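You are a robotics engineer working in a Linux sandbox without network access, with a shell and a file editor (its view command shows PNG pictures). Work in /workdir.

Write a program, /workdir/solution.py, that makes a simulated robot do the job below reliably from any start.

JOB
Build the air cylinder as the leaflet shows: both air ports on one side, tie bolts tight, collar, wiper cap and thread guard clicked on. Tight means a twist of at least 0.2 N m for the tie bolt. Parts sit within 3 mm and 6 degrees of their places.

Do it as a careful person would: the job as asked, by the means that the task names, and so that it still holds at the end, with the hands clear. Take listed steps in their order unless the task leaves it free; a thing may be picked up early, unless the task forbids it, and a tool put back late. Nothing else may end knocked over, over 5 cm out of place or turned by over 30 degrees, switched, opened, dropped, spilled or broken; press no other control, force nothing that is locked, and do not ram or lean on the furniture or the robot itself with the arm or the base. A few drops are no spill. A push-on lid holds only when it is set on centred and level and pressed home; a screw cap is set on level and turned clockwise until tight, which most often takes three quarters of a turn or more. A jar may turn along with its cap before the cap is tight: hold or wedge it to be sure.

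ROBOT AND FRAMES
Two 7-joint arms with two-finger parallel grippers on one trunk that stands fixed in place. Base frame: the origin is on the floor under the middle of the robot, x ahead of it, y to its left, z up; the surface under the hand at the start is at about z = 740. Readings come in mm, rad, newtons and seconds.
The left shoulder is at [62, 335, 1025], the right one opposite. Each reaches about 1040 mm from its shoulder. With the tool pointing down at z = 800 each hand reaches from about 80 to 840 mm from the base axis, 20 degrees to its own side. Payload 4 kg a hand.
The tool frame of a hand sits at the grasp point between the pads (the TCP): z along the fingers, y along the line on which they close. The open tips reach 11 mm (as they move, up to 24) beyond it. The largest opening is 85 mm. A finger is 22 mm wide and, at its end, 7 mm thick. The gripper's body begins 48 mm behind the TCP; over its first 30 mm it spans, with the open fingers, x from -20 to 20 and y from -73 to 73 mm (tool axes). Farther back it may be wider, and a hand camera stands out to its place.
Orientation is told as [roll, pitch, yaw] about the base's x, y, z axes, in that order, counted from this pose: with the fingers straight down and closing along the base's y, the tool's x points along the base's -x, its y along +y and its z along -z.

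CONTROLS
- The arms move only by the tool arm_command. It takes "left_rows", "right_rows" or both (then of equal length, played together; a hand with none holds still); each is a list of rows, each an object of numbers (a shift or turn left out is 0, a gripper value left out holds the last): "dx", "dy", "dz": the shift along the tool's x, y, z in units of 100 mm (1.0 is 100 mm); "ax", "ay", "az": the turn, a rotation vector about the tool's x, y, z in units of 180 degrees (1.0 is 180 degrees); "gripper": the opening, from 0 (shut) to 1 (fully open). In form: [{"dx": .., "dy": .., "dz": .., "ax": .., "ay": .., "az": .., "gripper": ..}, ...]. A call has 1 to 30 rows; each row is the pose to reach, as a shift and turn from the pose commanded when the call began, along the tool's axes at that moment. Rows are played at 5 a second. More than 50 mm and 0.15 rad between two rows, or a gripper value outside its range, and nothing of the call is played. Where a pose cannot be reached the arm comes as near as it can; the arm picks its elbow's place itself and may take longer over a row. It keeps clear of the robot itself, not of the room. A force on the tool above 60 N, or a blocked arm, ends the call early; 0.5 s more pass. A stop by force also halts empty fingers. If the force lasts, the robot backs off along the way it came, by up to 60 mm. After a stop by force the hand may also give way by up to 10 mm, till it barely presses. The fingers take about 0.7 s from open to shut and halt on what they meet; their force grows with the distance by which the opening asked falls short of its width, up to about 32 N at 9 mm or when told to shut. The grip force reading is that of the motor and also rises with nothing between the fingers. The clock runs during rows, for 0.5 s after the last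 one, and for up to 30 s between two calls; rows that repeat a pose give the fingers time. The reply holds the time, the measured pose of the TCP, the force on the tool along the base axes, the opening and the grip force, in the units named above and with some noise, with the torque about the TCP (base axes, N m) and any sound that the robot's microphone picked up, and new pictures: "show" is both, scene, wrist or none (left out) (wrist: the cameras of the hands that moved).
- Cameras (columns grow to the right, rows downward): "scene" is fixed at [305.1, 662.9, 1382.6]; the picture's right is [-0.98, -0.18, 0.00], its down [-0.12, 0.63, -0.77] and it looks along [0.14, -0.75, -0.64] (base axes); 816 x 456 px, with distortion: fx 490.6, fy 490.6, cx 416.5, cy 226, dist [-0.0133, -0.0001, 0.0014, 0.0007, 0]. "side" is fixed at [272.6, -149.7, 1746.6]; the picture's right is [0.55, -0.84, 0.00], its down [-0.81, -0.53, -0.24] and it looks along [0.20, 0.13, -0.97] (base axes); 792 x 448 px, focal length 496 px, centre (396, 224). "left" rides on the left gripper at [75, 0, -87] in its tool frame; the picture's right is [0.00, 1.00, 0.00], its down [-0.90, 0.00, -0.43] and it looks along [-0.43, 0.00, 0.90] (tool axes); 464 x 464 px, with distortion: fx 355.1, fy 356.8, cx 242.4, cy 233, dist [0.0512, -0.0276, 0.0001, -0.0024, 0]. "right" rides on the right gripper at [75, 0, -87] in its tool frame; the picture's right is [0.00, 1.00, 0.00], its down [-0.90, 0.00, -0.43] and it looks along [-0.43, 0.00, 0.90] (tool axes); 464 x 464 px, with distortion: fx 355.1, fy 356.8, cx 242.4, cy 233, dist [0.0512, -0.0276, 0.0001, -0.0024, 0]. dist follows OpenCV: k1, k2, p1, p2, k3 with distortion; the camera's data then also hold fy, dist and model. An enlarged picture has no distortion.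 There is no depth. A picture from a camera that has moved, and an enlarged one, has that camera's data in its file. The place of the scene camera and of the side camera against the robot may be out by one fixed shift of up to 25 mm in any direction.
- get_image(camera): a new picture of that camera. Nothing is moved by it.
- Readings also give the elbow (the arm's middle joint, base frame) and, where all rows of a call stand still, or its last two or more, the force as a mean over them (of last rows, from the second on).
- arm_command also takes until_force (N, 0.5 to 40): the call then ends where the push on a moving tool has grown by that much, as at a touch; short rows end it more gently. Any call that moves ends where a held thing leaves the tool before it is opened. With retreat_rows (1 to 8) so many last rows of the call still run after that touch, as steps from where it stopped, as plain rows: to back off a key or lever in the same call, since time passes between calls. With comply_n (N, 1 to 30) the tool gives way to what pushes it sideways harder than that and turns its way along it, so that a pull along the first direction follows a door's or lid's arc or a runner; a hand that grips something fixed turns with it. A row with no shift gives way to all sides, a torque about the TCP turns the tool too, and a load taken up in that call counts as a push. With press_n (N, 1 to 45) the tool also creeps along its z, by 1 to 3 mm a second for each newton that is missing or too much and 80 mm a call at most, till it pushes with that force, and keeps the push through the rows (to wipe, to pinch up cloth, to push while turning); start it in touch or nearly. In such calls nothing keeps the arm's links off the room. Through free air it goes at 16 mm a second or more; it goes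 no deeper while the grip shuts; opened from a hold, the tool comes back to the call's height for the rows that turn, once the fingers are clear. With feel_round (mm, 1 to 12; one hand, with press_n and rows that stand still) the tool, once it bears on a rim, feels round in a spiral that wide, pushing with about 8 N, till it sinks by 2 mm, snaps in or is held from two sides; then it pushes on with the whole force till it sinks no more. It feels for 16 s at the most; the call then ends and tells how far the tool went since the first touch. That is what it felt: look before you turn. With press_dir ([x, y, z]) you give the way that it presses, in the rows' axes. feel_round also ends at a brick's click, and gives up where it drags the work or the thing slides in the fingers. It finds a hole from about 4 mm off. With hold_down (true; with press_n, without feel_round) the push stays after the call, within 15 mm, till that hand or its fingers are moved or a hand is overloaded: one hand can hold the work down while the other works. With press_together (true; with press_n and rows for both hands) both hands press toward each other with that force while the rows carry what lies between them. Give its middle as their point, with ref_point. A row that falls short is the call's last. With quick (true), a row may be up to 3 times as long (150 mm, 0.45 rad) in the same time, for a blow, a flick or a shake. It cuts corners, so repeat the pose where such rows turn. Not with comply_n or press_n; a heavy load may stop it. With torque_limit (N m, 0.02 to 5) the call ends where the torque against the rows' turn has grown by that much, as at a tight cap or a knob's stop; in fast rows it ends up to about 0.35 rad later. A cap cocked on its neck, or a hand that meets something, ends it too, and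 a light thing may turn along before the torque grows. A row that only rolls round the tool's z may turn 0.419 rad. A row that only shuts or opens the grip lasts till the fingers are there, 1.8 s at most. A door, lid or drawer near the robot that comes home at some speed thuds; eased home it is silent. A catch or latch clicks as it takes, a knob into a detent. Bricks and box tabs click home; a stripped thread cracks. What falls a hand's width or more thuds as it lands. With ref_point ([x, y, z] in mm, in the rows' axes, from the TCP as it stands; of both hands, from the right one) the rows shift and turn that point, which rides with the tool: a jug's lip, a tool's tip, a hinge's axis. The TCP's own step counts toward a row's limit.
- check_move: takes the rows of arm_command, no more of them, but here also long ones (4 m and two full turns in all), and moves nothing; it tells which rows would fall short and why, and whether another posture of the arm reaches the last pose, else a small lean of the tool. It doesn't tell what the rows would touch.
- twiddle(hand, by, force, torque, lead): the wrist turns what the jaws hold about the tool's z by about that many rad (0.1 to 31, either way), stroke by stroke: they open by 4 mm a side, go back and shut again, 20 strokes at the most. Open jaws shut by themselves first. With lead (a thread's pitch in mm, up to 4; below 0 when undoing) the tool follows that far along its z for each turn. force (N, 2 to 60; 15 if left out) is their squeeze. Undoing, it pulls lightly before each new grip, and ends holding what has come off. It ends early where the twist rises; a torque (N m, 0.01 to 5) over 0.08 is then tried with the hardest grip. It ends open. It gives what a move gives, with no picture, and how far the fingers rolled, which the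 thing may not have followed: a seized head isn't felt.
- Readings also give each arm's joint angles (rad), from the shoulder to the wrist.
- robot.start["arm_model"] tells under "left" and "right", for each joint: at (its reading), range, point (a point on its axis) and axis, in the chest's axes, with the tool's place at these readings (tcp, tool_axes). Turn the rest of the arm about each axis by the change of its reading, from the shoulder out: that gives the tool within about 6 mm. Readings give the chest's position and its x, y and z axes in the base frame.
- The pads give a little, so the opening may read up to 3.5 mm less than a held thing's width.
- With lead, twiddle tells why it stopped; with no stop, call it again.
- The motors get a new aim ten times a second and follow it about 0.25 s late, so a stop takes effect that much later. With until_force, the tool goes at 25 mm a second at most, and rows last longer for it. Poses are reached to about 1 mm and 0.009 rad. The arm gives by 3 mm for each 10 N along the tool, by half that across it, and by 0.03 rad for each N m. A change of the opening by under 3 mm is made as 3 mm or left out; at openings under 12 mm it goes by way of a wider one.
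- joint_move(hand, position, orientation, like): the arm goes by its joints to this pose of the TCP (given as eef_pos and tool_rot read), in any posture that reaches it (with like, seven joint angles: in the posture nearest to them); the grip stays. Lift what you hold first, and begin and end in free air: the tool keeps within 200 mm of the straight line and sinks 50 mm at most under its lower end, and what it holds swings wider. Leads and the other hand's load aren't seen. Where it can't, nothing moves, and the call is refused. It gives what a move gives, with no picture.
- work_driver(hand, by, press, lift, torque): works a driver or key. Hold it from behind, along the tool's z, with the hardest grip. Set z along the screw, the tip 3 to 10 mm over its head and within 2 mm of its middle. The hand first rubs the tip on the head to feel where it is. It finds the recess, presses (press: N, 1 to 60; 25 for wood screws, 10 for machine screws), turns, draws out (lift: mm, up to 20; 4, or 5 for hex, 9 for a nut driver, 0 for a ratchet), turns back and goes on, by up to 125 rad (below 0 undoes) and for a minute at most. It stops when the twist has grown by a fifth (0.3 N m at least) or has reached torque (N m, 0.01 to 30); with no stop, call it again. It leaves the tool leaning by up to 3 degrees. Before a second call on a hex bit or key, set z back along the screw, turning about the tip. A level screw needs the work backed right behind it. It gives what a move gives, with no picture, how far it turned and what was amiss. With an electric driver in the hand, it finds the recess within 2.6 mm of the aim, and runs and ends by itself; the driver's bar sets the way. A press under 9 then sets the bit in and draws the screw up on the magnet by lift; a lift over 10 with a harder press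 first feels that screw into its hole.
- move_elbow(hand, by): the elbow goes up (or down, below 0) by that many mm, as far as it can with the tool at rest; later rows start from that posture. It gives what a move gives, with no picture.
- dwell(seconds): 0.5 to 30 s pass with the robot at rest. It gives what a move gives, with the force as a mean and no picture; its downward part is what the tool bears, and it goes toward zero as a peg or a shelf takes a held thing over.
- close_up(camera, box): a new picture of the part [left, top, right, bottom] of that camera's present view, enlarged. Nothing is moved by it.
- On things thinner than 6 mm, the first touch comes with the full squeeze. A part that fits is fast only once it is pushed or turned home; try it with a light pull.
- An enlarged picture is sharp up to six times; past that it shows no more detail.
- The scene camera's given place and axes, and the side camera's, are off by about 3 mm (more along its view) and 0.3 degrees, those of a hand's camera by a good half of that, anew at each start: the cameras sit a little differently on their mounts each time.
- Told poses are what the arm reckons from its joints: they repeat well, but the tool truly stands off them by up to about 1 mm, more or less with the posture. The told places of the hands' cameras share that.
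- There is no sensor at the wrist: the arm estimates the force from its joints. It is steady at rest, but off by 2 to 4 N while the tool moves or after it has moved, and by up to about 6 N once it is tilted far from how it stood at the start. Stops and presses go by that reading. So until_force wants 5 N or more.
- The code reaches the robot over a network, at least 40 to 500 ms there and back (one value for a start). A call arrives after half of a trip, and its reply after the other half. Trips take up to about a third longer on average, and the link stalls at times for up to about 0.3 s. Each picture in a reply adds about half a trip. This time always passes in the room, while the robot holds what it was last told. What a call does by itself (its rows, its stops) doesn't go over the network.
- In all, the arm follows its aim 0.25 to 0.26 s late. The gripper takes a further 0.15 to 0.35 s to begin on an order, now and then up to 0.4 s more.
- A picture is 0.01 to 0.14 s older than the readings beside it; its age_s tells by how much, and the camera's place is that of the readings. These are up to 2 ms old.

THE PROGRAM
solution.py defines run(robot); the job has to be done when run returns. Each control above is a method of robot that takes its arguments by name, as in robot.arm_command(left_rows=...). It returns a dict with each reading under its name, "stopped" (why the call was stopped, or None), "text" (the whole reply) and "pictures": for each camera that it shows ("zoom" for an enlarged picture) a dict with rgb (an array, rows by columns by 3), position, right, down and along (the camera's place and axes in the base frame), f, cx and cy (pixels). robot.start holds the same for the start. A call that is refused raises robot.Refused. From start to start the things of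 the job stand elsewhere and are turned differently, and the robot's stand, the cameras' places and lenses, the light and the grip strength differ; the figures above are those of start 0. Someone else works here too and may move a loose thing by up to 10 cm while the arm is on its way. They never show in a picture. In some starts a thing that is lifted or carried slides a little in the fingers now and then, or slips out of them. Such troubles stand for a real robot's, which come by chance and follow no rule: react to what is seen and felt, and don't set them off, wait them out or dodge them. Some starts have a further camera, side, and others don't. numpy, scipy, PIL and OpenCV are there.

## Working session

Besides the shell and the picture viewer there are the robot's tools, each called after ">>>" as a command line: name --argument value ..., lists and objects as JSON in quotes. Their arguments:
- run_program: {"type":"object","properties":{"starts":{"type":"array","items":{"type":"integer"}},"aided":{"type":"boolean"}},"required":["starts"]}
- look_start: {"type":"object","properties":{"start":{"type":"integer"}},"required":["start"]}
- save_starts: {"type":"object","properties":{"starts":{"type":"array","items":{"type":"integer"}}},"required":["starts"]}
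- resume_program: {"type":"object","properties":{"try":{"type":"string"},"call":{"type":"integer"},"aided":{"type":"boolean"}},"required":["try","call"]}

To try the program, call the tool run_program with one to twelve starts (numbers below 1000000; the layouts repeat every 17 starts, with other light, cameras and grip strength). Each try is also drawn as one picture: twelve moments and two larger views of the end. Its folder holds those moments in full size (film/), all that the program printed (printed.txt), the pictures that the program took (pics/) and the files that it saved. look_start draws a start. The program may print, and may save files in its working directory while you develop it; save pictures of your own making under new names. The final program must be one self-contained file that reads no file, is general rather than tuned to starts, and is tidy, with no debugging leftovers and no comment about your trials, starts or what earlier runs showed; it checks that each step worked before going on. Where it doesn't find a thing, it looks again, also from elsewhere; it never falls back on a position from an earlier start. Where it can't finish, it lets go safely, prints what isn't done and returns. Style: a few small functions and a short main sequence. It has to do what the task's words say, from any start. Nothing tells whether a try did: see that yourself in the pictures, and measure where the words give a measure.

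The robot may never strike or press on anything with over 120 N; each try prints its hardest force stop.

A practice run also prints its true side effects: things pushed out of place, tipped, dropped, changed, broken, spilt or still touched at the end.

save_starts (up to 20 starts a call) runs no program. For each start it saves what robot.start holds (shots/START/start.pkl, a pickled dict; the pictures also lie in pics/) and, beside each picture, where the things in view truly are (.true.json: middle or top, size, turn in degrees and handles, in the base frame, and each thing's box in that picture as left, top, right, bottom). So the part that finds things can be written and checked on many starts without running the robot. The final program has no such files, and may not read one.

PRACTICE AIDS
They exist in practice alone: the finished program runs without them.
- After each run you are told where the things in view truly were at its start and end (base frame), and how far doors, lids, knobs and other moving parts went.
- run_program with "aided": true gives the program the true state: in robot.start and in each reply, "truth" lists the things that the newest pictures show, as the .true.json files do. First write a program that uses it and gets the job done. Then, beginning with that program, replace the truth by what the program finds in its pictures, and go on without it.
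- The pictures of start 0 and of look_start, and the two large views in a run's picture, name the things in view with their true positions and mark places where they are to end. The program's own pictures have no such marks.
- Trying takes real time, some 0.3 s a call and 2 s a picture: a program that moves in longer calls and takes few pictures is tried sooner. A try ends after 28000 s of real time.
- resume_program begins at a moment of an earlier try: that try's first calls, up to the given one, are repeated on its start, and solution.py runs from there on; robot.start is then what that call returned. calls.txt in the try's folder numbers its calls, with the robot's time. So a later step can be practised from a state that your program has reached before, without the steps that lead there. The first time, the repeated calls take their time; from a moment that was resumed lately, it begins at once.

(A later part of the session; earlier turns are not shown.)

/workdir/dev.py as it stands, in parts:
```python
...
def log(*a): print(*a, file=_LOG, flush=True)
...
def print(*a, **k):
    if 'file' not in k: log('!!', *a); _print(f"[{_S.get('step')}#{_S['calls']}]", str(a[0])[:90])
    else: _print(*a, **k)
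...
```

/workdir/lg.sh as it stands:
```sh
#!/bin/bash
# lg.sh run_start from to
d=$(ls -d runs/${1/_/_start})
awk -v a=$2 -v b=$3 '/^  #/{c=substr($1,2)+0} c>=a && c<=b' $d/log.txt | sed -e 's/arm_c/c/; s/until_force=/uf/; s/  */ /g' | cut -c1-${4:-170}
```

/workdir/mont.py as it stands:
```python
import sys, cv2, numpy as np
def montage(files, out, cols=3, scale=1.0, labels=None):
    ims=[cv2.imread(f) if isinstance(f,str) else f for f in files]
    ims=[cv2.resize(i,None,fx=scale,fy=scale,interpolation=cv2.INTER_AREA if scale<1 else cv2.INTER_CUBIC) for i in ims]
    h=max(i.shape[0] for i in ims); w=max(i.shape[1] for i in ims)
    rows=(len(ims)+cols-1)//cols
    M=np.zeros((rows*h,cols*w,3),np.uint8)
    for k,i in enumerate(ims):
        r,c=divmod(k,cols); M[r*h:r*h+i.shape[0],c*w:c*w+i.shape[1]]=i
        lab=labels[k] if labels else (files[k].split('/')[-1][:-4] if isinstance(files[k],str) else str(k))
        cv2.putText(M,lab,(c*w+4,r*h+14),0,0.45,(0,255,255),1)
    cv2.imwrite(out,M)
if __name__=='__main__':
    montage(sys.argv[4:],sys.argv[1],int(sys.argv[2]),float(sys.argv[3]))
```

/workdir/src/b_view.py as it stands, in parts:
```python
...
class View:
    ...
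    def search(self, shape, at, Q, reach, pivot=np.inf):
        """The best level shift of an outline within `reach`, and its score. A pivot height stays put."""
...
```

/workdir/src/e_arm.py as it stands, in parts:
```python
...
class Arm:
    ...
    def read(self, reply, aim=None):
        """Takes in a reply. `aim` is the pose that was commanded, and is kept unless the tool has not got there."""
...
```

View /workdir/runs/047_start108/film.png

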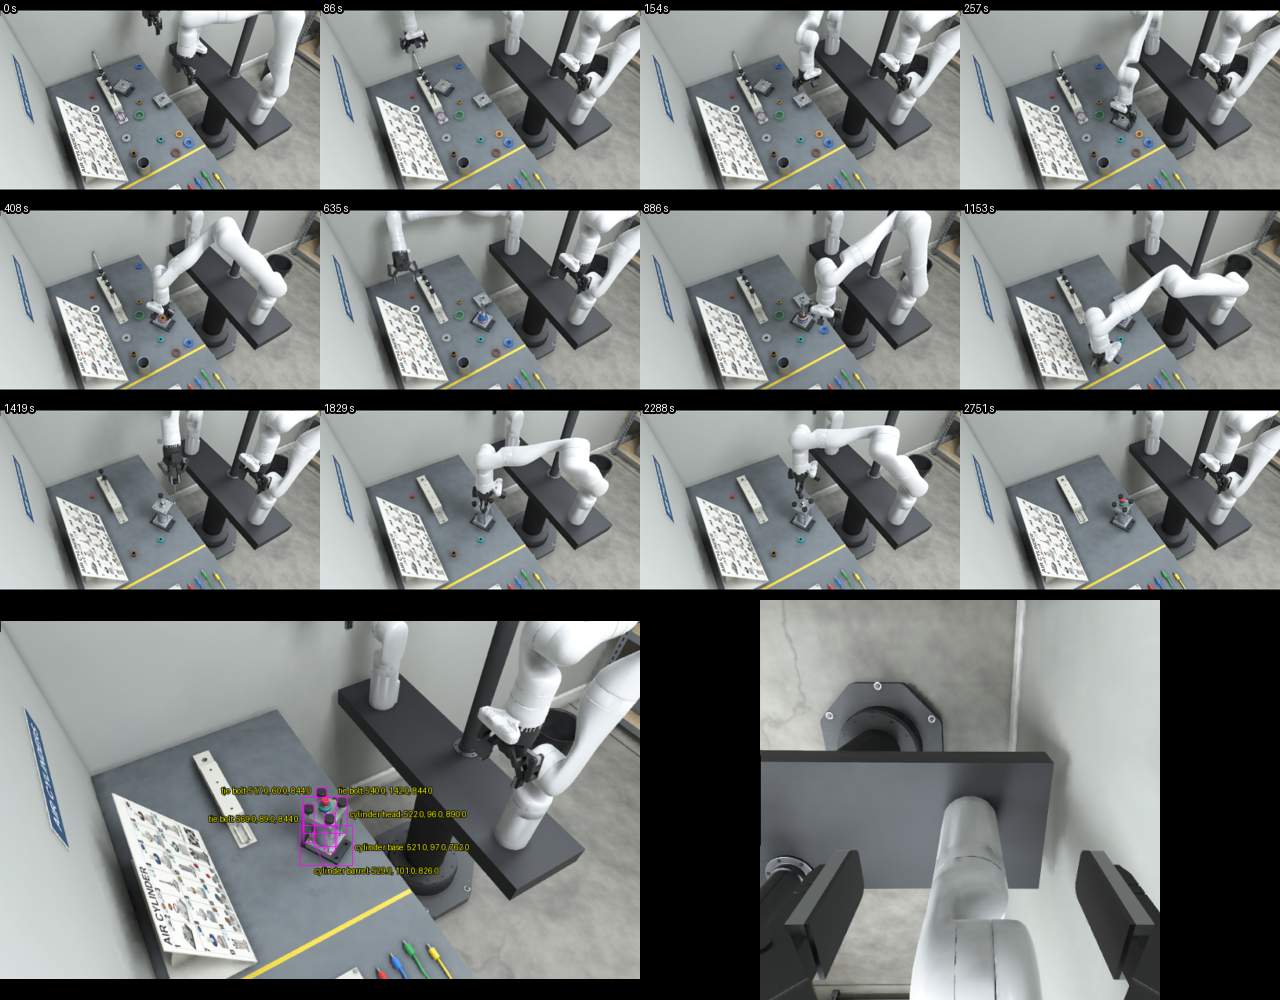

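```bash
cd /workdir; ./lg.sh 047_102 88 104 170; ./lg.sh 047_102 158 168 170; ./lg.sh 047_103 90 102 170; python3 sf.py 047_102:101:101 047_102:167:167 047_102:233:233 047_103:100:100
```

```text
 #88 c l t237.6 n4 p[425.4, 89.8, 973.6] F[0.2, -0.2, -1.3] w85.3
 #89 joint l t242.8 n0 p[344.5, 78.2, 972.7] F[0.5, 0.5, -1.4] w85.3
 #90 c l t249.8 n5 uf12 p[344.4, 77.8, 816.2] F[0.5, 0.2, -0.9] w54.4
 #91 close_up left
 fit bumper ring [342.24 75.7 740.3 ] moved [ 0.7 -3. 0.3] rot [0. 0. 0.] score 0.75 col 0.99 vis 1.00
 #92 c l t251.0 n2 p[345.2, 74.3, 806.4] F[-0.3, 0.5, -1.6] w54.4
 #93 c l t254.0 n12 uf6 p[345.4, 74.6, 767.0] F[0.3, -0.2, -0.9] w54.4
 #94 c l t256.0 n4 p[345.5, 74.5, 767.8] F[-0.2, 0.3, 2.1] w30.3
 #95 c l t257.8 n6 p[345.0, 74.8, 786.9] F[-0.6, 0.9, -1.0] w30.3
 #96 c l t259.2 n4 p[345.8, 74.7, 817.3] F[-0.2, -0.7, -2.1] w30.3
>> put goal [447.98 129.01 780. ] entry 785
 #97 c l t261.0 n6 p[345.8, 75.2, 987.8] F[-0.5, -0.2, -1.5] w30.3
 #98 joint l t262.7 n0 p[451.7, 129.2, 987.5] F[-0.9, -0.5, -1.2] w32.0 STOP stopped (left hand): the held thing left the tool; the commanded pose HEARD thud
 #99 joint l t263.5 n0 p[451.5, 129.1, 987.5] F[-0.9, -0.4, -1.2] w32.0
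 #100 c l t270.8 n6 uf12 p[451.5, 128.8, 824.4] F[-0.9, -0.1, -1.1] w32.0
>> measure_load 
 #101 close_up left
 fit bumper ring [454.82 128.82 799.68] moved [ 6.78 -0.15 2.78] rot [-0.5 -4.3 13. ] score 0.14 col 0.05 vis 0.85
 fit bumper ring [451.8 128.69 796.68] moved [ 3.75 -0.29 -0.22] rot [-0.1 -2.3 12.5] score 0.13 col 0.04 vis 0.88
!! Trouble: the bumper ring is not seen in the fingers
 #102 c l t273.6 n6 p[450.9, 128.6, 987.7] F[0.1, 0.5, -1.4] w32.0
 #103 joint l t275.0 n0 p[345.4, 74.4, 988.0] F[-0.1, 0.4, -1.1] w32.0
 #104 c l t282.5 n6 uf12 p[345.8, 74.7, 817.7] F[0.3, 0.6, -0.6] w32.0
 #158 c l t401.4 n2 p[525.0, 193.3, 807.6] F[0.4, -0.3, -1.5] w54.1
 #159 c l t404.4 n12 uf6 p[524.9, 192.8, 767.2] F[0.4, 0.7, -1.1] w54.1
 #160 c l t406.4 n4 p[525.6, 192.9, 769.5] F[-0.6, 1.5, 3.2] w32.0
 #161 c l t407.3 n6 p[525.4, 192.7, 778.4] F[-0.5, 0.5, -1.1] w30.9 STOP stopped in row 3 (left hand): the held thing left the tool; the comman
 #162 c l t408.5 n3 p[525.1, 192.5, 787.5] F[0.0, 0.5, -1.4] w30.9
 #163 c l t409.9 n4 p[525.7, 192.2, 818.4] F[1.5, 0.5, -1.4] w30.9
>> put goal [447.67 128.93 780. ] entry 785
 #164 c l t411.7 n6 p[525.3, 192.9, 989.9] F[0.1, 0.0, -1.2] w30.9
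 #165 joint l t413.5 n0 p[450.8, 129.3, 989.7] F[-0.5, 0.1, -1.6] w30.9
 #166 c l t420.8 n6 uf12 p[451.1, 129.4, 826.4] F[1.1, -0.6, -2.1] w30.9
>> measure_load 
 #167 close_up left
 fit bumper ring [450.24 129.6 797.74] moved [2.14 0.62 0.58] rot [ 1.7 -2.4 12.1] score 0.05 col 0.04 vis 0.88
 fit bumper ring [457.38 129.47 798.5 ] moved [9.28 0.49 1.35] rot [-0.9 -0.6 12.6] score 0.13 col 0.03 vis 0.92
!! Trouble: the bumper ring is not seen in the fingers
 #168 c l t423.9 n6 p[450.5, 129.7, 989.9] F[0.7, -0.2, -1.5] w30.9
 #90 c l t256.7 n5 uf12 p[449.6, 287.2, 816.4] F[0.1, -0.6, 0.9] w54.5
 #91 close_up left
 fit bumper ring [445.23 288.22 739.96] moved [-1.39 0.85 -0.04] rot [ 0. -0. -0.] score 0.76 col 0.98 vis 1.00
 #92 c l t258.1 n2 p[448.1, 287.8, 806.4] F[0.3, 0.0, 1.7] w54.5
 #93 c l t261.2 n12 uf6 p[448.8, 287.9, 766.6] F[0.2, -0.2, 1.2] w54.5
 #94 c l t263.2 n4 p[448.8, 287.8, 766.7] F[0.2, -0.2, 1.2] w31.3
 #95 c l t265.1 n6 p[448.7, 288.4, 786.4] F[-0.5, -1.4, 0.7] w31.3
 #96 c l t266.6 n4 p[448.8, 288.2, 816.7] F[0.2, -0.4, 1.2] w31.3
>> put goal [451.44 55.54 780. ] entry 785
 #97 c l t268.5 n6 p[448.3, 288.5, 987.3] F[-0.2, -1.5, 0.9] w31.3
 #98 joint l t270.6 n0 p[454.7, 54.1, 986.6] F[-0.3, 0.1, 1.3] w31.3
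 #99 c l t278.0 n6 uf12 p[454.8, 54.8, 823.6] F[-0.1, 0.5, 1.8] w31.3
>> measure_load 
 #100 close_up left
 fit bumper ring [457.4 54.75 798.69] moved [ 6.2 -0.65 1.82] rot [ 0.1 -1.8 -3. ] score 0.16 col 0.05 vis 0.86
 fit bumper ring [454.32 54.99 795.82] moved [ 3.12 -0.41 -1.05] rot [-1. 0.7 -2.9] score 0.15 col 0.05 vis 0.89
!! Trouble: the bumper ring is not seen in the fingers
 #101 c l t281.1 n6 p[455.1, 55.4, 987.3] F[-0.6, -0.7, 0.8] w31.3
 #102 joint l t283.4 n0 p[448.8, 288.2, 987.2] F[-0.1, -0.5, 2.1] w31.3
8
```

```bash
cd /workdir; cat > t27.py <<'EOF'
import glob,re,sys
name=sys.argv[1]
for f in sorted(glob.glob('runs/03[2-9]*/log.txt')+glob.glob('runs/0[4-9]*/log.txt')):
    L=open(f).read().split('\n')
    for i,l in enumerate(L):
        if l.startswith('>> pick '+name):
            seg=[]
            for m in L[i+1:]:
                if m.startswith(('>> pick','====','>> inspect')): break
                seg.append(m)
            k=next((j for j,m in enumerate(seg) if 'fit '+name in m),None)
            if k is None: continue
            calls=[m for m in seg[k:] if m.startswith('  #') and ' p[' in m]
            def P(m): return float(re.search(r'p\[.*?, .*?, (.*?)\]',m).group(1)), float(re.search(r'F\[.*?, .*?, (.*?)\]',m).group(1)), float(re.search(r' w([\d.]+)',m).group(1))
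            if len(calls)<4: continue
            a,b,c=P(calls[1]),P(calls[2]),P(calls[3])
            fits=[re.search(r'moved (\[.*?\]).*score (\S+) col (\S+)',m).groups() for m in seg[k+1:] if 'fit '+name in m]
            tr=[m[12:50] for m in seg if m.startswith('!!')]
            print(f[5:-8].replace('start',''),l.split(']')[1].split()[0][0],l.split()[-3],'z',a[0],'rise',round(b[0]-a[0],1),'F',round(b[1]-a[1],1),'w',b[2],c[2],re.sub(r'\s+',' ',' '.join(fits[0])) if fits else '','THUD'*any('thud' in m for m in seg),*tr)
EOF
python3 t27.py "bumper ring"
```

```text
032_34 l 0.07 z 765.9 rise 0.2 F -0.3 w 30.4 30.4 [-1.5 -0.79 -1.86] 0.67 0.61 
032_35 l 0.07 z 765.6 rise 0.7 F 0.3 w 32.0 32.0 [-0.4 -0.66 -0.1 ] 0.63 0.75 
032_36 r 0.0 z 764.6 rise 0.5 F 0.8 w 30.4 30.4 [-0.36 -0.44 0.75] 0.60 0.89 
032_37 l 0.0 z 765.2 rise 0.5 F -0.9 w 30.3 30.3 [-1.97 0.5 -1.76] 0.62 0.70 
033_34 l 0.15 z 766.4 rise 0.8 F 2.3 w 32.5 32.0 [-0.05 -0.41 0.2 ] 0.66 0.62 
033_35 l 0.07 z 765.7 rise 0.2 F 1.4 w 30.0 30.0 [-0.23 -0.21 -0.44] 0.62 0.71 
033_36 r 0.0 z 764.4 rise 1.5 F 2.6 w 29.5 29.5 [ 0.43 -0.68 0.46] 0.61 0.87 
033_37 l 0.0 z 765.1 rise 0.5 F 2.0 w 30.3 30.3 [-0.23 0.6 -1.4 ] 0.64 0.72 
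035_38 l 0.07 z 765.9 rise 0.6 F 2.1 w 32.0 32.0 [-0.43 -0.31 -1.42] 0.66 0.78 
035_39 l 0.0 z 765.4 rise 1.2 F 0.9 w 32.4 32.4 [-0.46 0.05 -1.23] 0.68 0.80 
035_40 l 0.0 z 765.0 rise 1.1 F 2.4 w 32.4 32.4 [-0.64 -1.16 -1.61] 0.68 0.82 
035_41 r 0.0 z 765.0 rise 0.6 F 2.6 w 32.4 32.4 [-0.06 1.03 -1.08] 0.67 0.58 
036_43 l 0.15 z 766.6 rise 0.8 F 1.6 w 32.0 32.0 [ 0.3 0.39 -0.55] 0.66 0.67 
036_45 r 0.0 z 765.6 rise 0.2 F 0.8 w 30.0 30.0 [-0.01 0.98 -1.87] 0.69 0.44 
036_48 l 0.07 z 765.3 rise 0.5 F -0.4 w 32.0 32.0 [-0.69 -0.6 -0.11] 0.66 0.70 
037_51 l 0.15 z 766.2 rise 0.8 F 1.9 w 32.0 32.0 [-0.05 -0.56 0.07] 0.69 0.57 
037_53 r 0.0 z 765.4 rise -0.2 F 0.4 w 31.9 31.9 [0.23 0.1 0.51] 0.60 0.89 
037_56 l 0.0 z 764.8 rise 0.3 F 0.0 w 30.8 30.8 [ 1.15 -0.6 -3.43] 0.68 0.83 
037_58 r 0.07 z 765.7 rise 0.5 F 1.2 w 32.4 32.4 [-0.14 1.36 -1.64] 0.65 0.59 
037_59 r 0.3 z 768.1 rise 1.3 F 4.4 w 32.5 31.3 [2.78 1.26 1.13] 0.05 0.04  the bumper ring is not seen in the fin
037_59 r 0.3 z 767.6 rise 0.4 F 0.5 w 32.5 32.5 [-0.69 -0.2 -0.62] 0.68 0.42 
037_61 r 0.0 z 764.8 rise 0.8 F 1.8 w 31.9 31.9 [ 0.36 -0.05 -0.03] 0.65 0.54 
037_63 r 0.15 z 766.5 rise 1.1 F 2.2 w 32.5 32.5 [-0.08 1.07 -1.08] 0.66 0.72 
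037_66 r 0.07 z 766.4 rise 0.9 F -0.8 w 32.9 32.4 [-0.5 -0.02 -1.69] 0.62 0.38 
038_69 l 0.15 z 766.4 rise 0.7 F 0.4 w 30.4 30.4  
038_71 l 0.0 z 765.0 rise 0.8 F 1.4 w 30.9 30.9  THUD
038_72 r 0.0 z 764.5 rise 0.5 F 1.8 w 32.3 32.3  THUD r ring slipped out of the fingers
038_73 l 0.0 z 764.5 rise 0.7 F 0.6 w 32.1 32.1  THUD
038_76 r 0.3 z 767.4 rise 1.5 F 2.3 w 31.9 32.3  THUD
038_77 l 0.3 z 767.0 rise 1.5 F 2.4 w 32.1 32.3  THUD
039_74 l 0.07 z 765.6 rise 1.0 F 1.6 w 32.8 32.3 [-0.58 0.08 -0.74] 0.66 0.83 
039_78 r 0.07 z 766.4 rise 0.3 F 2.8 w 32.3 32.3 [-1.23 0.4 -1.75] 0.65 0.78 
039_79 l 0.07 z 765.4 rise 1.2 F 2.3 w 32.4 32.4 [-1.62 0.05 -2.21] 0.66 0.73 
039_80 r 0.15 z 766.5 rise 0.8 F 4.3 w 32.5 32.5 [-0.7 1.14 -0.96] 0.64 0.76 
039_81 r 0.0 z 764.6 rise 0.2 F -0.1 w 31.3 31.3 [-2.56 -0.69 -8.97] 0.28 0.06  the bumper ring is not seen in the fin
039_81 r 0.07 z 765.5 rise 0.6 F 2.0 w 30.7 30.7 [-0.04 -0.01 -0.03] 0.68 0.63 
039_82 l 0.15 z 766.4 rise 0.7 F 1.2 w 32.5 32.5 [-1.33 -0.06 -0.82] 0.63 0.73 
039_83 r 0.07 z 765.3 rise 0.5 F 0.3 w 32.5 32.5 [-1.13 0.38 -1.88] 0.65 0.74 
039_84 l 0.07 z 765.6 rise 0.3 F 0.9 w 32.4 32.4 [ 0.25 0.68 -1.2 ] 0.67 0.76 
040_85 l 0.15 z 766.2 rise 0.5 F 1.2 w 32.0 32.0 [-0.38 -0.57 0.04] 0.69 0.55 
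040_86 l 0.15 z 766.6 rise 1.3 F 0.5 w 30.4 30.4 [ 0.2 -0.11 -0.42] 0.69 0.75 
040_87 r 0.0 z 765.0 rise 0.2 F 0.0 w 31.2 31.2 [-0.47 -0.67 -6.63] 0.25 0.06  the bumper ring is not seen in the fin
040_87 l 0.07 z 765.1 rise 0.9 F 1.8 w 30.4 30.4 [-0.67 0.11 -0.65] 0.63 0.86 
040_89 l 0.15 z 766.2 rise 0.7 F 1.8 w 32.3 32.3 [-1.43 -0.51 -1.2 ] 0.67 0.61 
040_90 l 0.0 z 765.4 rise 0.8 F 2.8 w 32.9 32.4 [-1.06 -0.01 -0.21] 0.70 0.79 
040_92 r 0.07 z 765.2 rise 0.0 F 0.1 w 31.1 31.1 [ 1.18 -5.96 4.05] 0.16 0.07  the bumper ring is not seen in the fin
040_92 r 0.15 z 765.8 rise 0.4 F 0.3 w 30.8 30.8 [ 0.52 2.14 -0.98] 0.76 0.29 
047_100 r 0.07 z 765.3 rise 1.0 F 2.6 w 31.7 31.7 [-1.31 0.4 -0.68] 0.59 0.38 
047_101 l 0.07 z 765.0 rise 1.3 F 1.8 w 29.9 29.9 [ 0.25 0.55 -1.25] 0.70 0.76 
047_102 l 0.15 z 767.0 rise 0.8 F 3.0 w 30.3 30.3 [ 6.78 -0.15 2.78] 0.14 0.05 THUD the bumper ring is not seen in the fin
047_102 l 0.3 z 767.2 rise 2.3 F 4.3 w 32.0 30.9 [2.14 0.62 0.58] 0.05 0.04  the bumper ring is not seen in the fin
047_102 l 0.3 z 767.6 rise 2.2 F 5.2 w 32.0 30.9 [2.53 0.28 1.21] 0.06 0.04  the bumper ring is not seen in the fin
047_102 l 0.3 z 767.2 rise 0.4 F 1.6 w 32.0 32.0 [-1.65 -0.42 -0.93] 0.63 0.60 
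047_103 l 0.15 z 766.6 rise 0.1 F 0.0 w 31.3 31.3 [ 6.2 -0.65 1.82] 0.16 0.05  the bumper ring is not seen in the fin
047_103 l 0.15 z 765.7 rise 0.7 F -0.4 w 30.8 30.8 [-1.72 0.01 -2.14] 0.67 0.65 
047_104 r 0.0 z 765.6 rise -0.1 F -1.1 w 32.1 30.3 [-0.98 -0.01 -2.79] 0.59 0.87 
047_105 l 0.0 z 764.8 rise 0.5 F 3.2 w 30.4 30.4 [-1.05 0.21 -0.39] 0.61 0.76 
047_106 l 0.15 z 765.8 rise 0.5 F 2.3 w 32.8 32.4 [-1.49 0.13 -1.29] 0.66 0.64 
047_108 l 0.07 z 765.9 rise 0.6 F 1.9 w 32.5 32.5 [-0.69 -0.46 -1.58] 0.69 0.82 
```

View /workdir/m1.png

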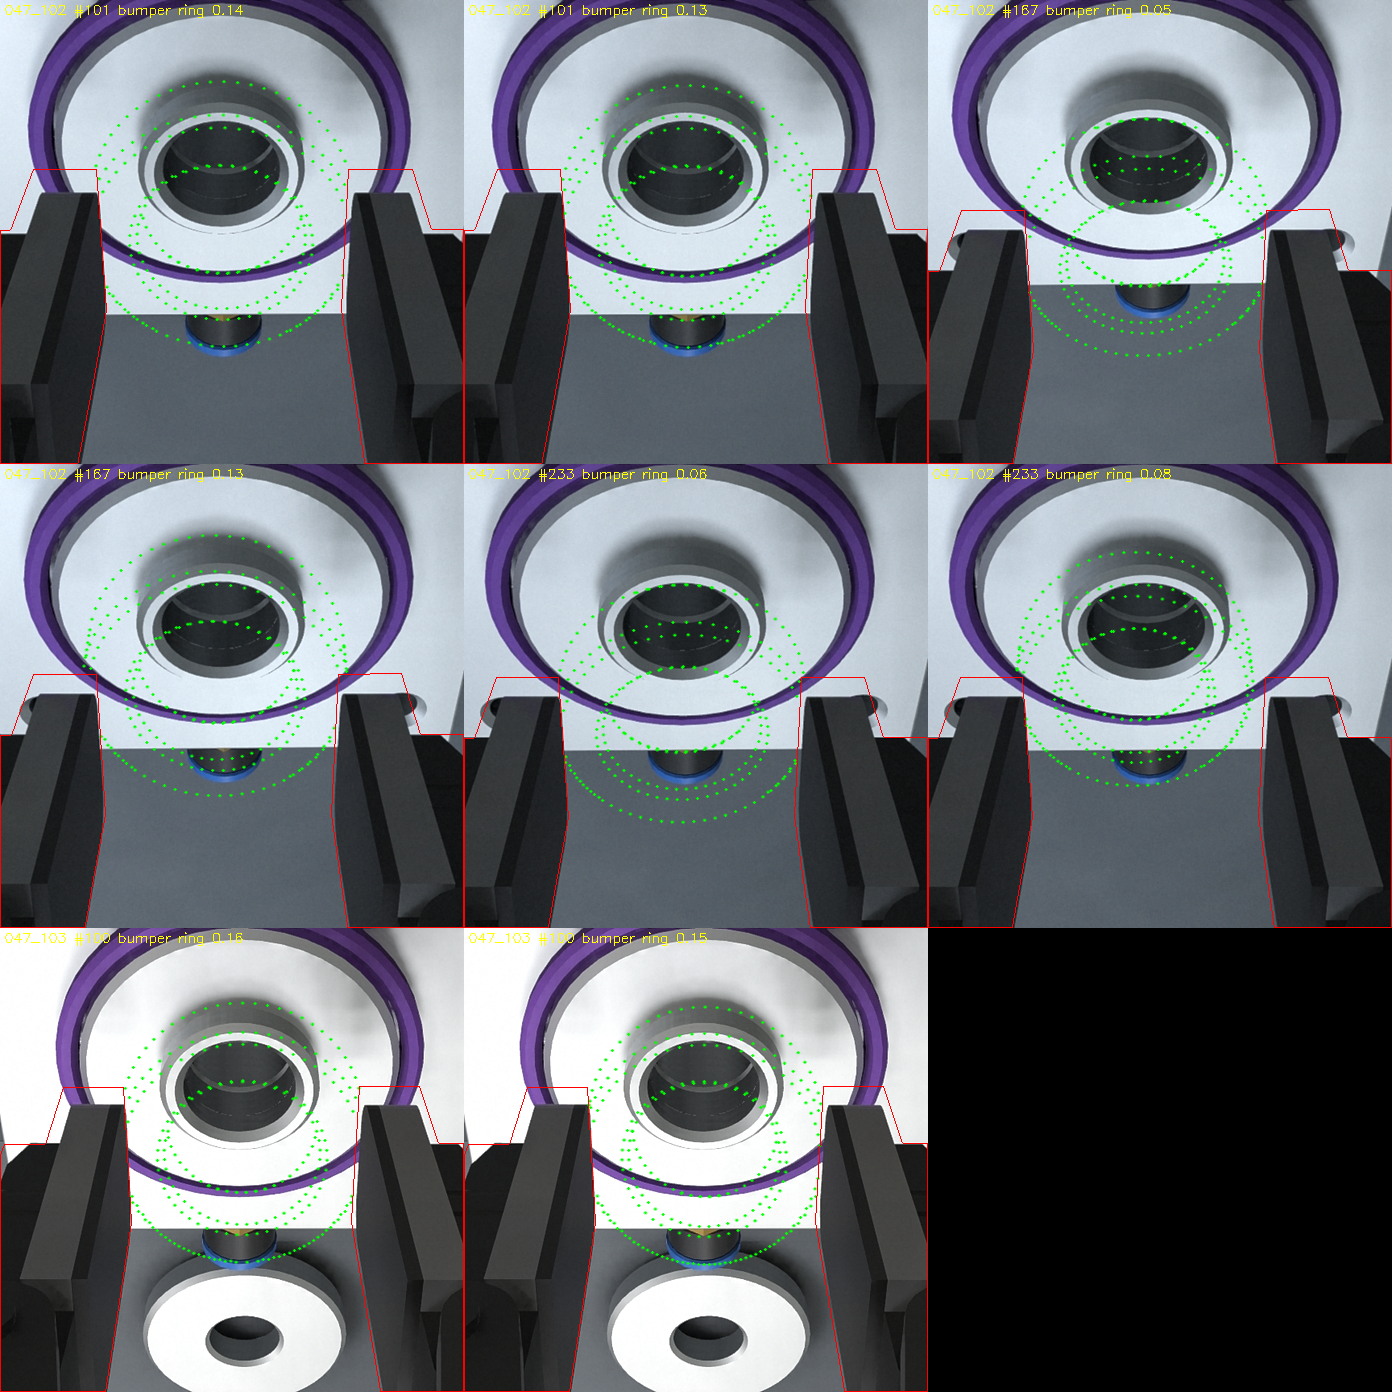

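```bash
cd /workdir; ls; wc -l src/*.py; ls runs | tail -20
```

```text
ba.py
ba2.py
benches.pkl
build.py
calL0.npy
cand.pkl
core.py
dev.py
dv.py
e1.py
e2.py
e3.py
e4.py
e5.py
ed.py
exp1.py
exp2.py
exp3.py
exp3_full.py
exp4.py
exp5.py
exp_common.py
fitlib.py
lay.py
lg.sh
m1.png
m2.png
meas.py
mont.py
ol.py
pics
runs
se.py
sf.py
shots
slides.py
slips.py
solution.py
src
src_bak1
src_bak2
src_bak3
src_bak4
src_bak5
st.sh
start0
t1.py
t10.py
t11.py
t12.py
t13.py
t14.py
t15.py
t16.py
t17.py
t18.pkl
t18.py
t19.py
t2.py
t20.py
t21.py
t22.py
t23.py
t24.py
t25.py
t26.py
t27.py
t3.py
t4.py
t5.py
t6.py
t7.py
t8.py
t9.py
vt.py
x1.py
x2.py
x3.py
x4.py
x5.py
x6.py
x7.py
x8.py
xlib.py
  228 src/a_geometry.py
  168 src/b_view.py
  217 src/c_find.py
  216 src/d_bench.py
  200 src/e_arm.py
  237 src/f_plan.py
  297 src/g_moves.py
  242 src/h_job.py
 1805 total
044_start85
044_start87
044_start88
044_start92
045_start85
045_start87
045_start88
045_start92
046_start85
046_start87
046_start88
046_start92
047_start100
047_start101
047_start102
047_start103
047_start104
047_start105
047_start106
047_start108
```

```bash
cd /workdir; cat src/f_plan.py
```

```text
# ---------------------------------------------------------------- planning

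@dataclass(frozen=True)
class Recipe:
    """How a part is held and set in. Heights count from its underside."""
    width: float            # between the pads while it is held
    tips: float = 1         # height of the finger tips
    aim: float = 0          # how far above its seat it is brought before it is let go
    slop: float = 2         # how much higher than that it may come to rest
    free: float = 0         # the height on the cylinder from which it may be left to slide down
    squeeze: float = 0      # the opening that is asked for to hold it
    lean: float = 0.6       # the most that the hand may lean
    sides: tuple = ()       # heights at which it may also be held from the side
    inside: float = 0       # for a soft ring that is held by its bore: the opening at which the fingers are free in it
    wall: float = 0         # for a soft ring that is held by its wall: how far that is from its axis
    weight: float = 0       # N
    clicks: bool = False
    flips: bool = False     # whether it may be held like this while it is upside down, too


GRIP_ON_KNOB = 153
RECIPES = {
    'base': Recipe(80, 15, lean=0.75, weight=12),
    'barrel seal': Recipe(31, 0.5, aim=3, slop=8, squeeze=35, lean=0, inside=26),
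    'bumper ring': Recipe(31, aim=6.5, squeeze=31, lean=0.45),
    'piston rod': Recipe(16, 131, aim=-4, slop=14, sides=(110, 85), weight=4),
    'piston seal': Recipe(48.8, free=84, lean=0.75),
    'guide ring': Recipe(48.8, free=84, lean=0.75),
    'magnet ring': Recipe(47, free=84, lean=0.75),
    'piston disc': Recipe(48.3, free=180),
    'collar': Recipe(28, aim=2, free=180, clicks=True),
    'barrel': Recipe(57, 79, free=58, sides=(70,)),
    'stepped seal': Recipe(20.6, 2.3, aim=3.5, slop=6, squeeze=24.6, lean=0, inside=17.6),
    'head': Recipe(34, 28, aim=-2, slop=5, lean=0.45, weight=4.5),
    'tie bolt': Recipe(24.8, 141, aim=-2, slop=8, sides=(GRIP_ON_KNOB,)),
    'guide bush': Recipe(23.2, 18, aim=-2, slop=4.5, sides=(22,)),
    'wiper cap': Recipe(32.4, 2, aim=5, slop=6, clicks=True),
    'thread guard': Recipe(19, 4, aim=8, slop=6, clicks=True),
}
# Further holds on a fallen part, which only serve to set it down elsewhere.
SPARE_HOLDS = {
    'barrel seal': Recipe(3.5, -2.5, lean=1, wall=26),
    'bumper ring': Recipe(31, squeeze=31, sides=(4, 9)),
    'piston seal': Recipe(48.8, sides=(4, 9)),
    'guide ring': Recipe(48.8, sides=(4, 9)),
    'magnet ring': Recipe(47, sides=(4, 8)),
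    'piston disc': Recipe(48.3, sides=(4, 8)),
    'collar': Recipe(28, sides=(5, 10)),
    'barrel': Recipe(57, 79, sides=(48,)),
    'stepped seal': Recipe(9, 0.5, lean=1, wall=24.5, flips=True),
    'head': Recipe(34, 27, lean=1),
    'tie bolt': Recipe(6, 141, lean=-1, sides=(115, 85, 55)),
    'guide bush': Recipe(23.2, 18, sides=(14,)),
    'wiper cap': Recipe(32.4, 1, lean=0.75, sides=(6.5, 12), flips=True),
    'thread guard': Recipe(19, 4, lean=0.75, sides=(4, 9, 13.5), flips=True),
}
ELBOW_ROOM = 115  # kept between the elbow and the wall on the right
CRUISE = 960  # things are carried above this height


def spread(name, recipe):
    """The opening with which a part is approached and let go."""
    across = 2 * SHAPES[name].face[1] if recipe.tips < 2 and not recipe.wall else 0
    return recipe.inside or min(OPEN, max(recipe.width, across) + 14)


@lru_cache(None)
def cloud(opening, width):
    """Points on the hand, and for each the clearance that it should keep below itself."""
    P = np.vstack(gripper(opening, tip(width), 8, 3))
    return P, 0.15 * (tip(width) - P[:, 2])


def upright_grasp(name, lean, tips, width):
    """A part in the frame of a hand that leans over it, with the fingers' lowest corner at height `tips`.

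    The part's axis runs through the middle of what the pads cover of it.
    """
    R, side, slope = tool(0, lean), np.copysign(1, lean), np.tan(abs(lean)) + 1e-9
    depth = 0.6 * min(SHAPES[name].height - tips, 20)
    inward = (min(depth / slope, 22 / np.cos(lean) - depth * slope) - depth * slope) / 2
    return Part(name, (R @ [11 * side, 0, tip(width)] + [side * inward, 0, -tips]) @ R, R.T)


def grasps(name, recipe):
    """The ways to hold a part, with their costs. One that is pressed on while it is held needs a nearly upright hand."""
    most = 0.15 if recipe.clicks and not recipe.free else recipe.lean
    leans = [0] + [side * lean for lean in (0.07, 0.15, 0.3, 0.45, 0.6, 0.75, 1) for side in (1, -1)]
    found = [(0, upright_grasp(name, lean, recipe.tips, recipe.width)) for lean in leans if abs(lean) <= most]
    found += [(0, Part(name, *grasp.reversed())) for _, grasp in found if recipe.flips]
    if recipe.wall:
        found = [(0, Part(name, grasp.at + [0, y, 0], grasp.Q)) for _, grasp in found for y in (-recipe.wall, recipe.wall)]
    for depth, height, lean, side in product((7, 3), recipe.sides, np.radians(np.arange(30, 140, 15)), (-1, 1)):
        R = tool(0, side * lean)
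        found.append((3.5 - depth / 2, Part(name, np.array([0, 0, tip(recipe.width) - depth]) - height * UP @ R, R.T)))
    return found


def shows_tip(grasp):
    """Whether the camera sees the far end of a bolt that is held like this, past its knob."""
    end, knob = (unit(grasp.point([0, 0, height]) - CAMERA) for height in (0, GRIP_ON_KNOB))
    return end @ OPTICS[2] > 0.87 and end @ knob < np.cos(0.2)


def tool_pose(grasp, part, spin=LEVEL):
    """Where the tool is while it has this grasp on the part, for one spin about the part's axis or for many."""
    R = part.Q @ spin @ grasp.Q.T
    return part.at - R @ grasp.at, R


def placed(points, at, R):
    return at[..., None, :] + points @ np.swapaxes(R, -1, -2)


def way_up(arm, at, R, points, floor):
    """Poses that take the points straight up above `floor`, tipped where the arm's reach ends."""
    height = np.maximum(floor - placed(points, at, R)[..., 2].min(-1), 0)[..., None]
    return [(at + share * height * UP, arm.within_reach(at + share * height * UP, R)) for share in (0.25, 0.5, 0.75, 1)]


def effort(arm, relief, at, R, hand, lift=0, load=None):
    """The cost of working at each of these tool poses, of rising from it by `lift`, and of the way on up."""
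    weight = RECIPES[load.name].weight if load else 0
    cost = 1.5 * np.arccos(np.clip(-R[:, 2, 2], -1, 1)) + arm.strain(at, R, weight) + arm.strain(at + lift * UP, R, weight)
    cost += relief.crowding(arm.elbow(at, R)[:, None] - [0, ELBOW_ROOM, 0]) + np.where(abs(R[:, 2, 1]) < 0.3, 0, np.inf)
    k = np.isfinite(cost)
    if k.any():
        points = np.vstack([hand[0][::2], *(load.solids() if load else [])])
        way = way_up(arm, (at + lift * UP)[k], R[k], points, CRUISE)
        crowding = relief.crowding(placed(hand[0], at[k], R[k]), hand[1])
        for stop, tipped in way:
            angle = np.linalg.norm(tipped[..., 2] - R[k, :, 2], axis=1)
            if angle.max() > 0.01:
                crowding = np.maximum(crowding, np.where(angle > 0.01, relief.crowding(placed(points, stop, tipped)), 0))
        cost[k] += crowding + angle + arm.strain(stop, tipped) / 2
    return cost


def clearing(part):
    """How far above the grasp the hand looks at a part, which is also how far it first lifts it."""
    return max(50, part.shape.height - RECIPES[part.name].tips + 25) if part.upright else 70


@dataclass
class Plan:
    cost: float
    arm: Arm = None
    recipe: Recipe = None
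    grasp: Part = None
    spin: np.ndarray = None  # about the part's axis, between its pose in the grasp and its goal
    rise: float = 0          # how far above its aim the part is let go, for the hand to stay off the rod


def plan_carry(cell, part, goal, entry, recipe):
    """The cheapest way to carry a part to `goal`, coming down from the height `entry`."""
    bench, hand = cell.bench, cloud(spread(part.name, recipe), recipe.width)
    spins = np.array([rz(a) for a in ((0, np.pi) if part.name == 'base' else SPINS)])
    around = bench.relief([part] + bench.flush_with(part, 12 * bool(recipe.inside)))
    beside = bench.relief([part] + bench.flush_with(goal))
    best, aim = Plan(np.inf), goal.raised(max(recipe.aim, 0))
    for (dislike, grasp), arm in product(grasps(part.name, recipe), cell.arms):
        if goal.gauge is KNOB and not shows_tip(grasp):
            continue
        take = dislike + effort(arm, around, *tool_pose(grasp, part, spins), hand, clearing(part), grasp)
        if take.min() >= best.cost:
            continue
        at, R = tool_pose(grasp, aim, spins)
        rises = beside.rises(placed(hand[0][hand[0][:, 2] < -47], at, R)).clip(0)[..., None] * bool(recipe.free)
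        rise, clear = rises[3], np.minimum(rises[-1], rises[3] + 20)
        put = effort(arm, beside, at + clear * UP, R, hand, np.maximum(entry + 12 - aim.at[2] - clear, 0), grasp)
        put += (0.01 * rise + 8 * (rise > max(TABLE + recipe.free - aim.at[2], 0)))[:, 0]
        i, j = [(take + put).argmin()] * 2 if part.shape.plate else (take.argmin(), put.argmin())
        cost = take[i] + put[j] + cell.change_over(arm)
        if cost < best.cost:
            held = Part(part.name, grasp.at, grasp.Q @ spins[i].T)
            best = Plan(cost, arm, recipe, held, spins[j] @ spins[i].T, rise[j, 0])
    return best


def plan_look(cell, arms, target, yaws, leans, distances, unlike=()):
    """The cost, the arm and the tool pose of the best view of a point, preferably unlike some earlier views."""
    choices = list(product(yaws, leans, distances))
    R = np.array([tool(yaw, lean) for yaw, lean, _ in choices])
    at = np.array([target - Rk @ (CAMERA + distance * OPTICS[2]) for Rk, (_, _, distance) in zip(R, choices)])
    liking = np.array([abs(lean - leans[0]) * 5 + abs(distance - distances[0]) / 80 for _, lean, distance in choices])
    liking += sum(30 * np.exp(9 * (R @ OPTICS[2] @ unit(target - view.eye) - 1)) for view in unlike)
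    relief, eyes = cell.bench.relief(), at + R @ CAMERA
    in_way = Relief(cell.bench.beside(target)).rises(np.linspace(target, eyes, 40, axis=1)[:, 8:])[5] > 0
    costs = liking + 4 * in_way + [effort(arm, relief, at, R, cloud(OPEN, OPEN)) + cell.change_over(arm) for arm in arms]
    i, k = np.unravel_index(costs.argmin(), costs.shape)
    return costs[i, k], arms[i], at[k], R[k]


def remoteness(cell, places):
    """How far beyond the comfortable reach of both arms these places lie."""
    near, far = np.sort([gap(places, arm.shoulder) for arm in cell.arms], 0)
    return np.maximum(0, far - 620) + 3 * np.maximum(0, near - 610)


def free_spots(cell, part, Q):
    """Clear places on the table for a part in this orientation, the best first, with their costs."""
    places, relief, r = cell.bench.free_places(), cell.bench.relief([part]), 0.7 * part.shape.radius
    outline = np.vstack([box((-r, r), (-r, r), (0, part.shape.height), 14), *part.shape.hulls]) @ Q.T
    room = relief.room(places[:, None] + outline).min(1)
    costs = 60 / room.clip(1, 70) + remoteness(cell, places) / 15 + gap(places, [450, 0, 0]) / 300
    costs[room <= 8] = np.inf
    spots, underside = [], (np.vstack(part.shape.hulls) @ Q.T)[:, 2].min()
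    while len(spots) < 3 and np.isfinite(costs.min()):
        k = costs.argmin()
        spots.append((costs[k], Part(part.name, places[k] - underside * UP, Q)))
        costs[gap(places, places[k]) < 50] = np.inf
    return spots


def plan_aside(cell, part):
    """The cheapest way to carry a part to a clear place, and that place.

    It is stood up there if it can be; or else let go aslant, so that it falls onto its underside; or else laid down.
    """
    shape = part.shape
    slants = [slant for slant in (0.6, 1.05, 1.25) if slant < np.arctan2(shape.radius, shape.height / 2) - 0.1]
    slants += [np.pi / 2] * bool(shape.height > shape.radius or tilt(part.Q) > 2)
    yaws = SPINS[::6] if shape.plate and not part.upright else [0]
    poses = [(0, rz(heading(part.Q) + yaw)) for yaw in yaws if part.name != 'tie bolt']
    recipes = [replace(RECIPES[part.name], aim=0, free=0, clicks=False)]
    if not part.upright:
        poses += [(6 + 4 * slant ** 2 + 3 * np.cos(yaw), rz(yaw) @ ry(slant)) for slant, yaw in product(slants, SPINS[::6])]
        recipes += [SPARE_HOLDS[part.name]] if part.name in SPARE_HOLDS else []
    best = np.inf, Plan(np.inf), None
    for dislike, Q in sorted(poses, key=lambda t: t[0]):
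        for (cost, goal), recipe in product(free_spots(cell, part, Q), recipes):
            if dislike + cost < best[0]:
                plan = plan_carry(cell, part, goal.raised(1), TABLE, recipe)
                best = min(best, (dislike + cost + plan.cost, plan, goal), key=lambda t: t[0])
    return best[1:]
```

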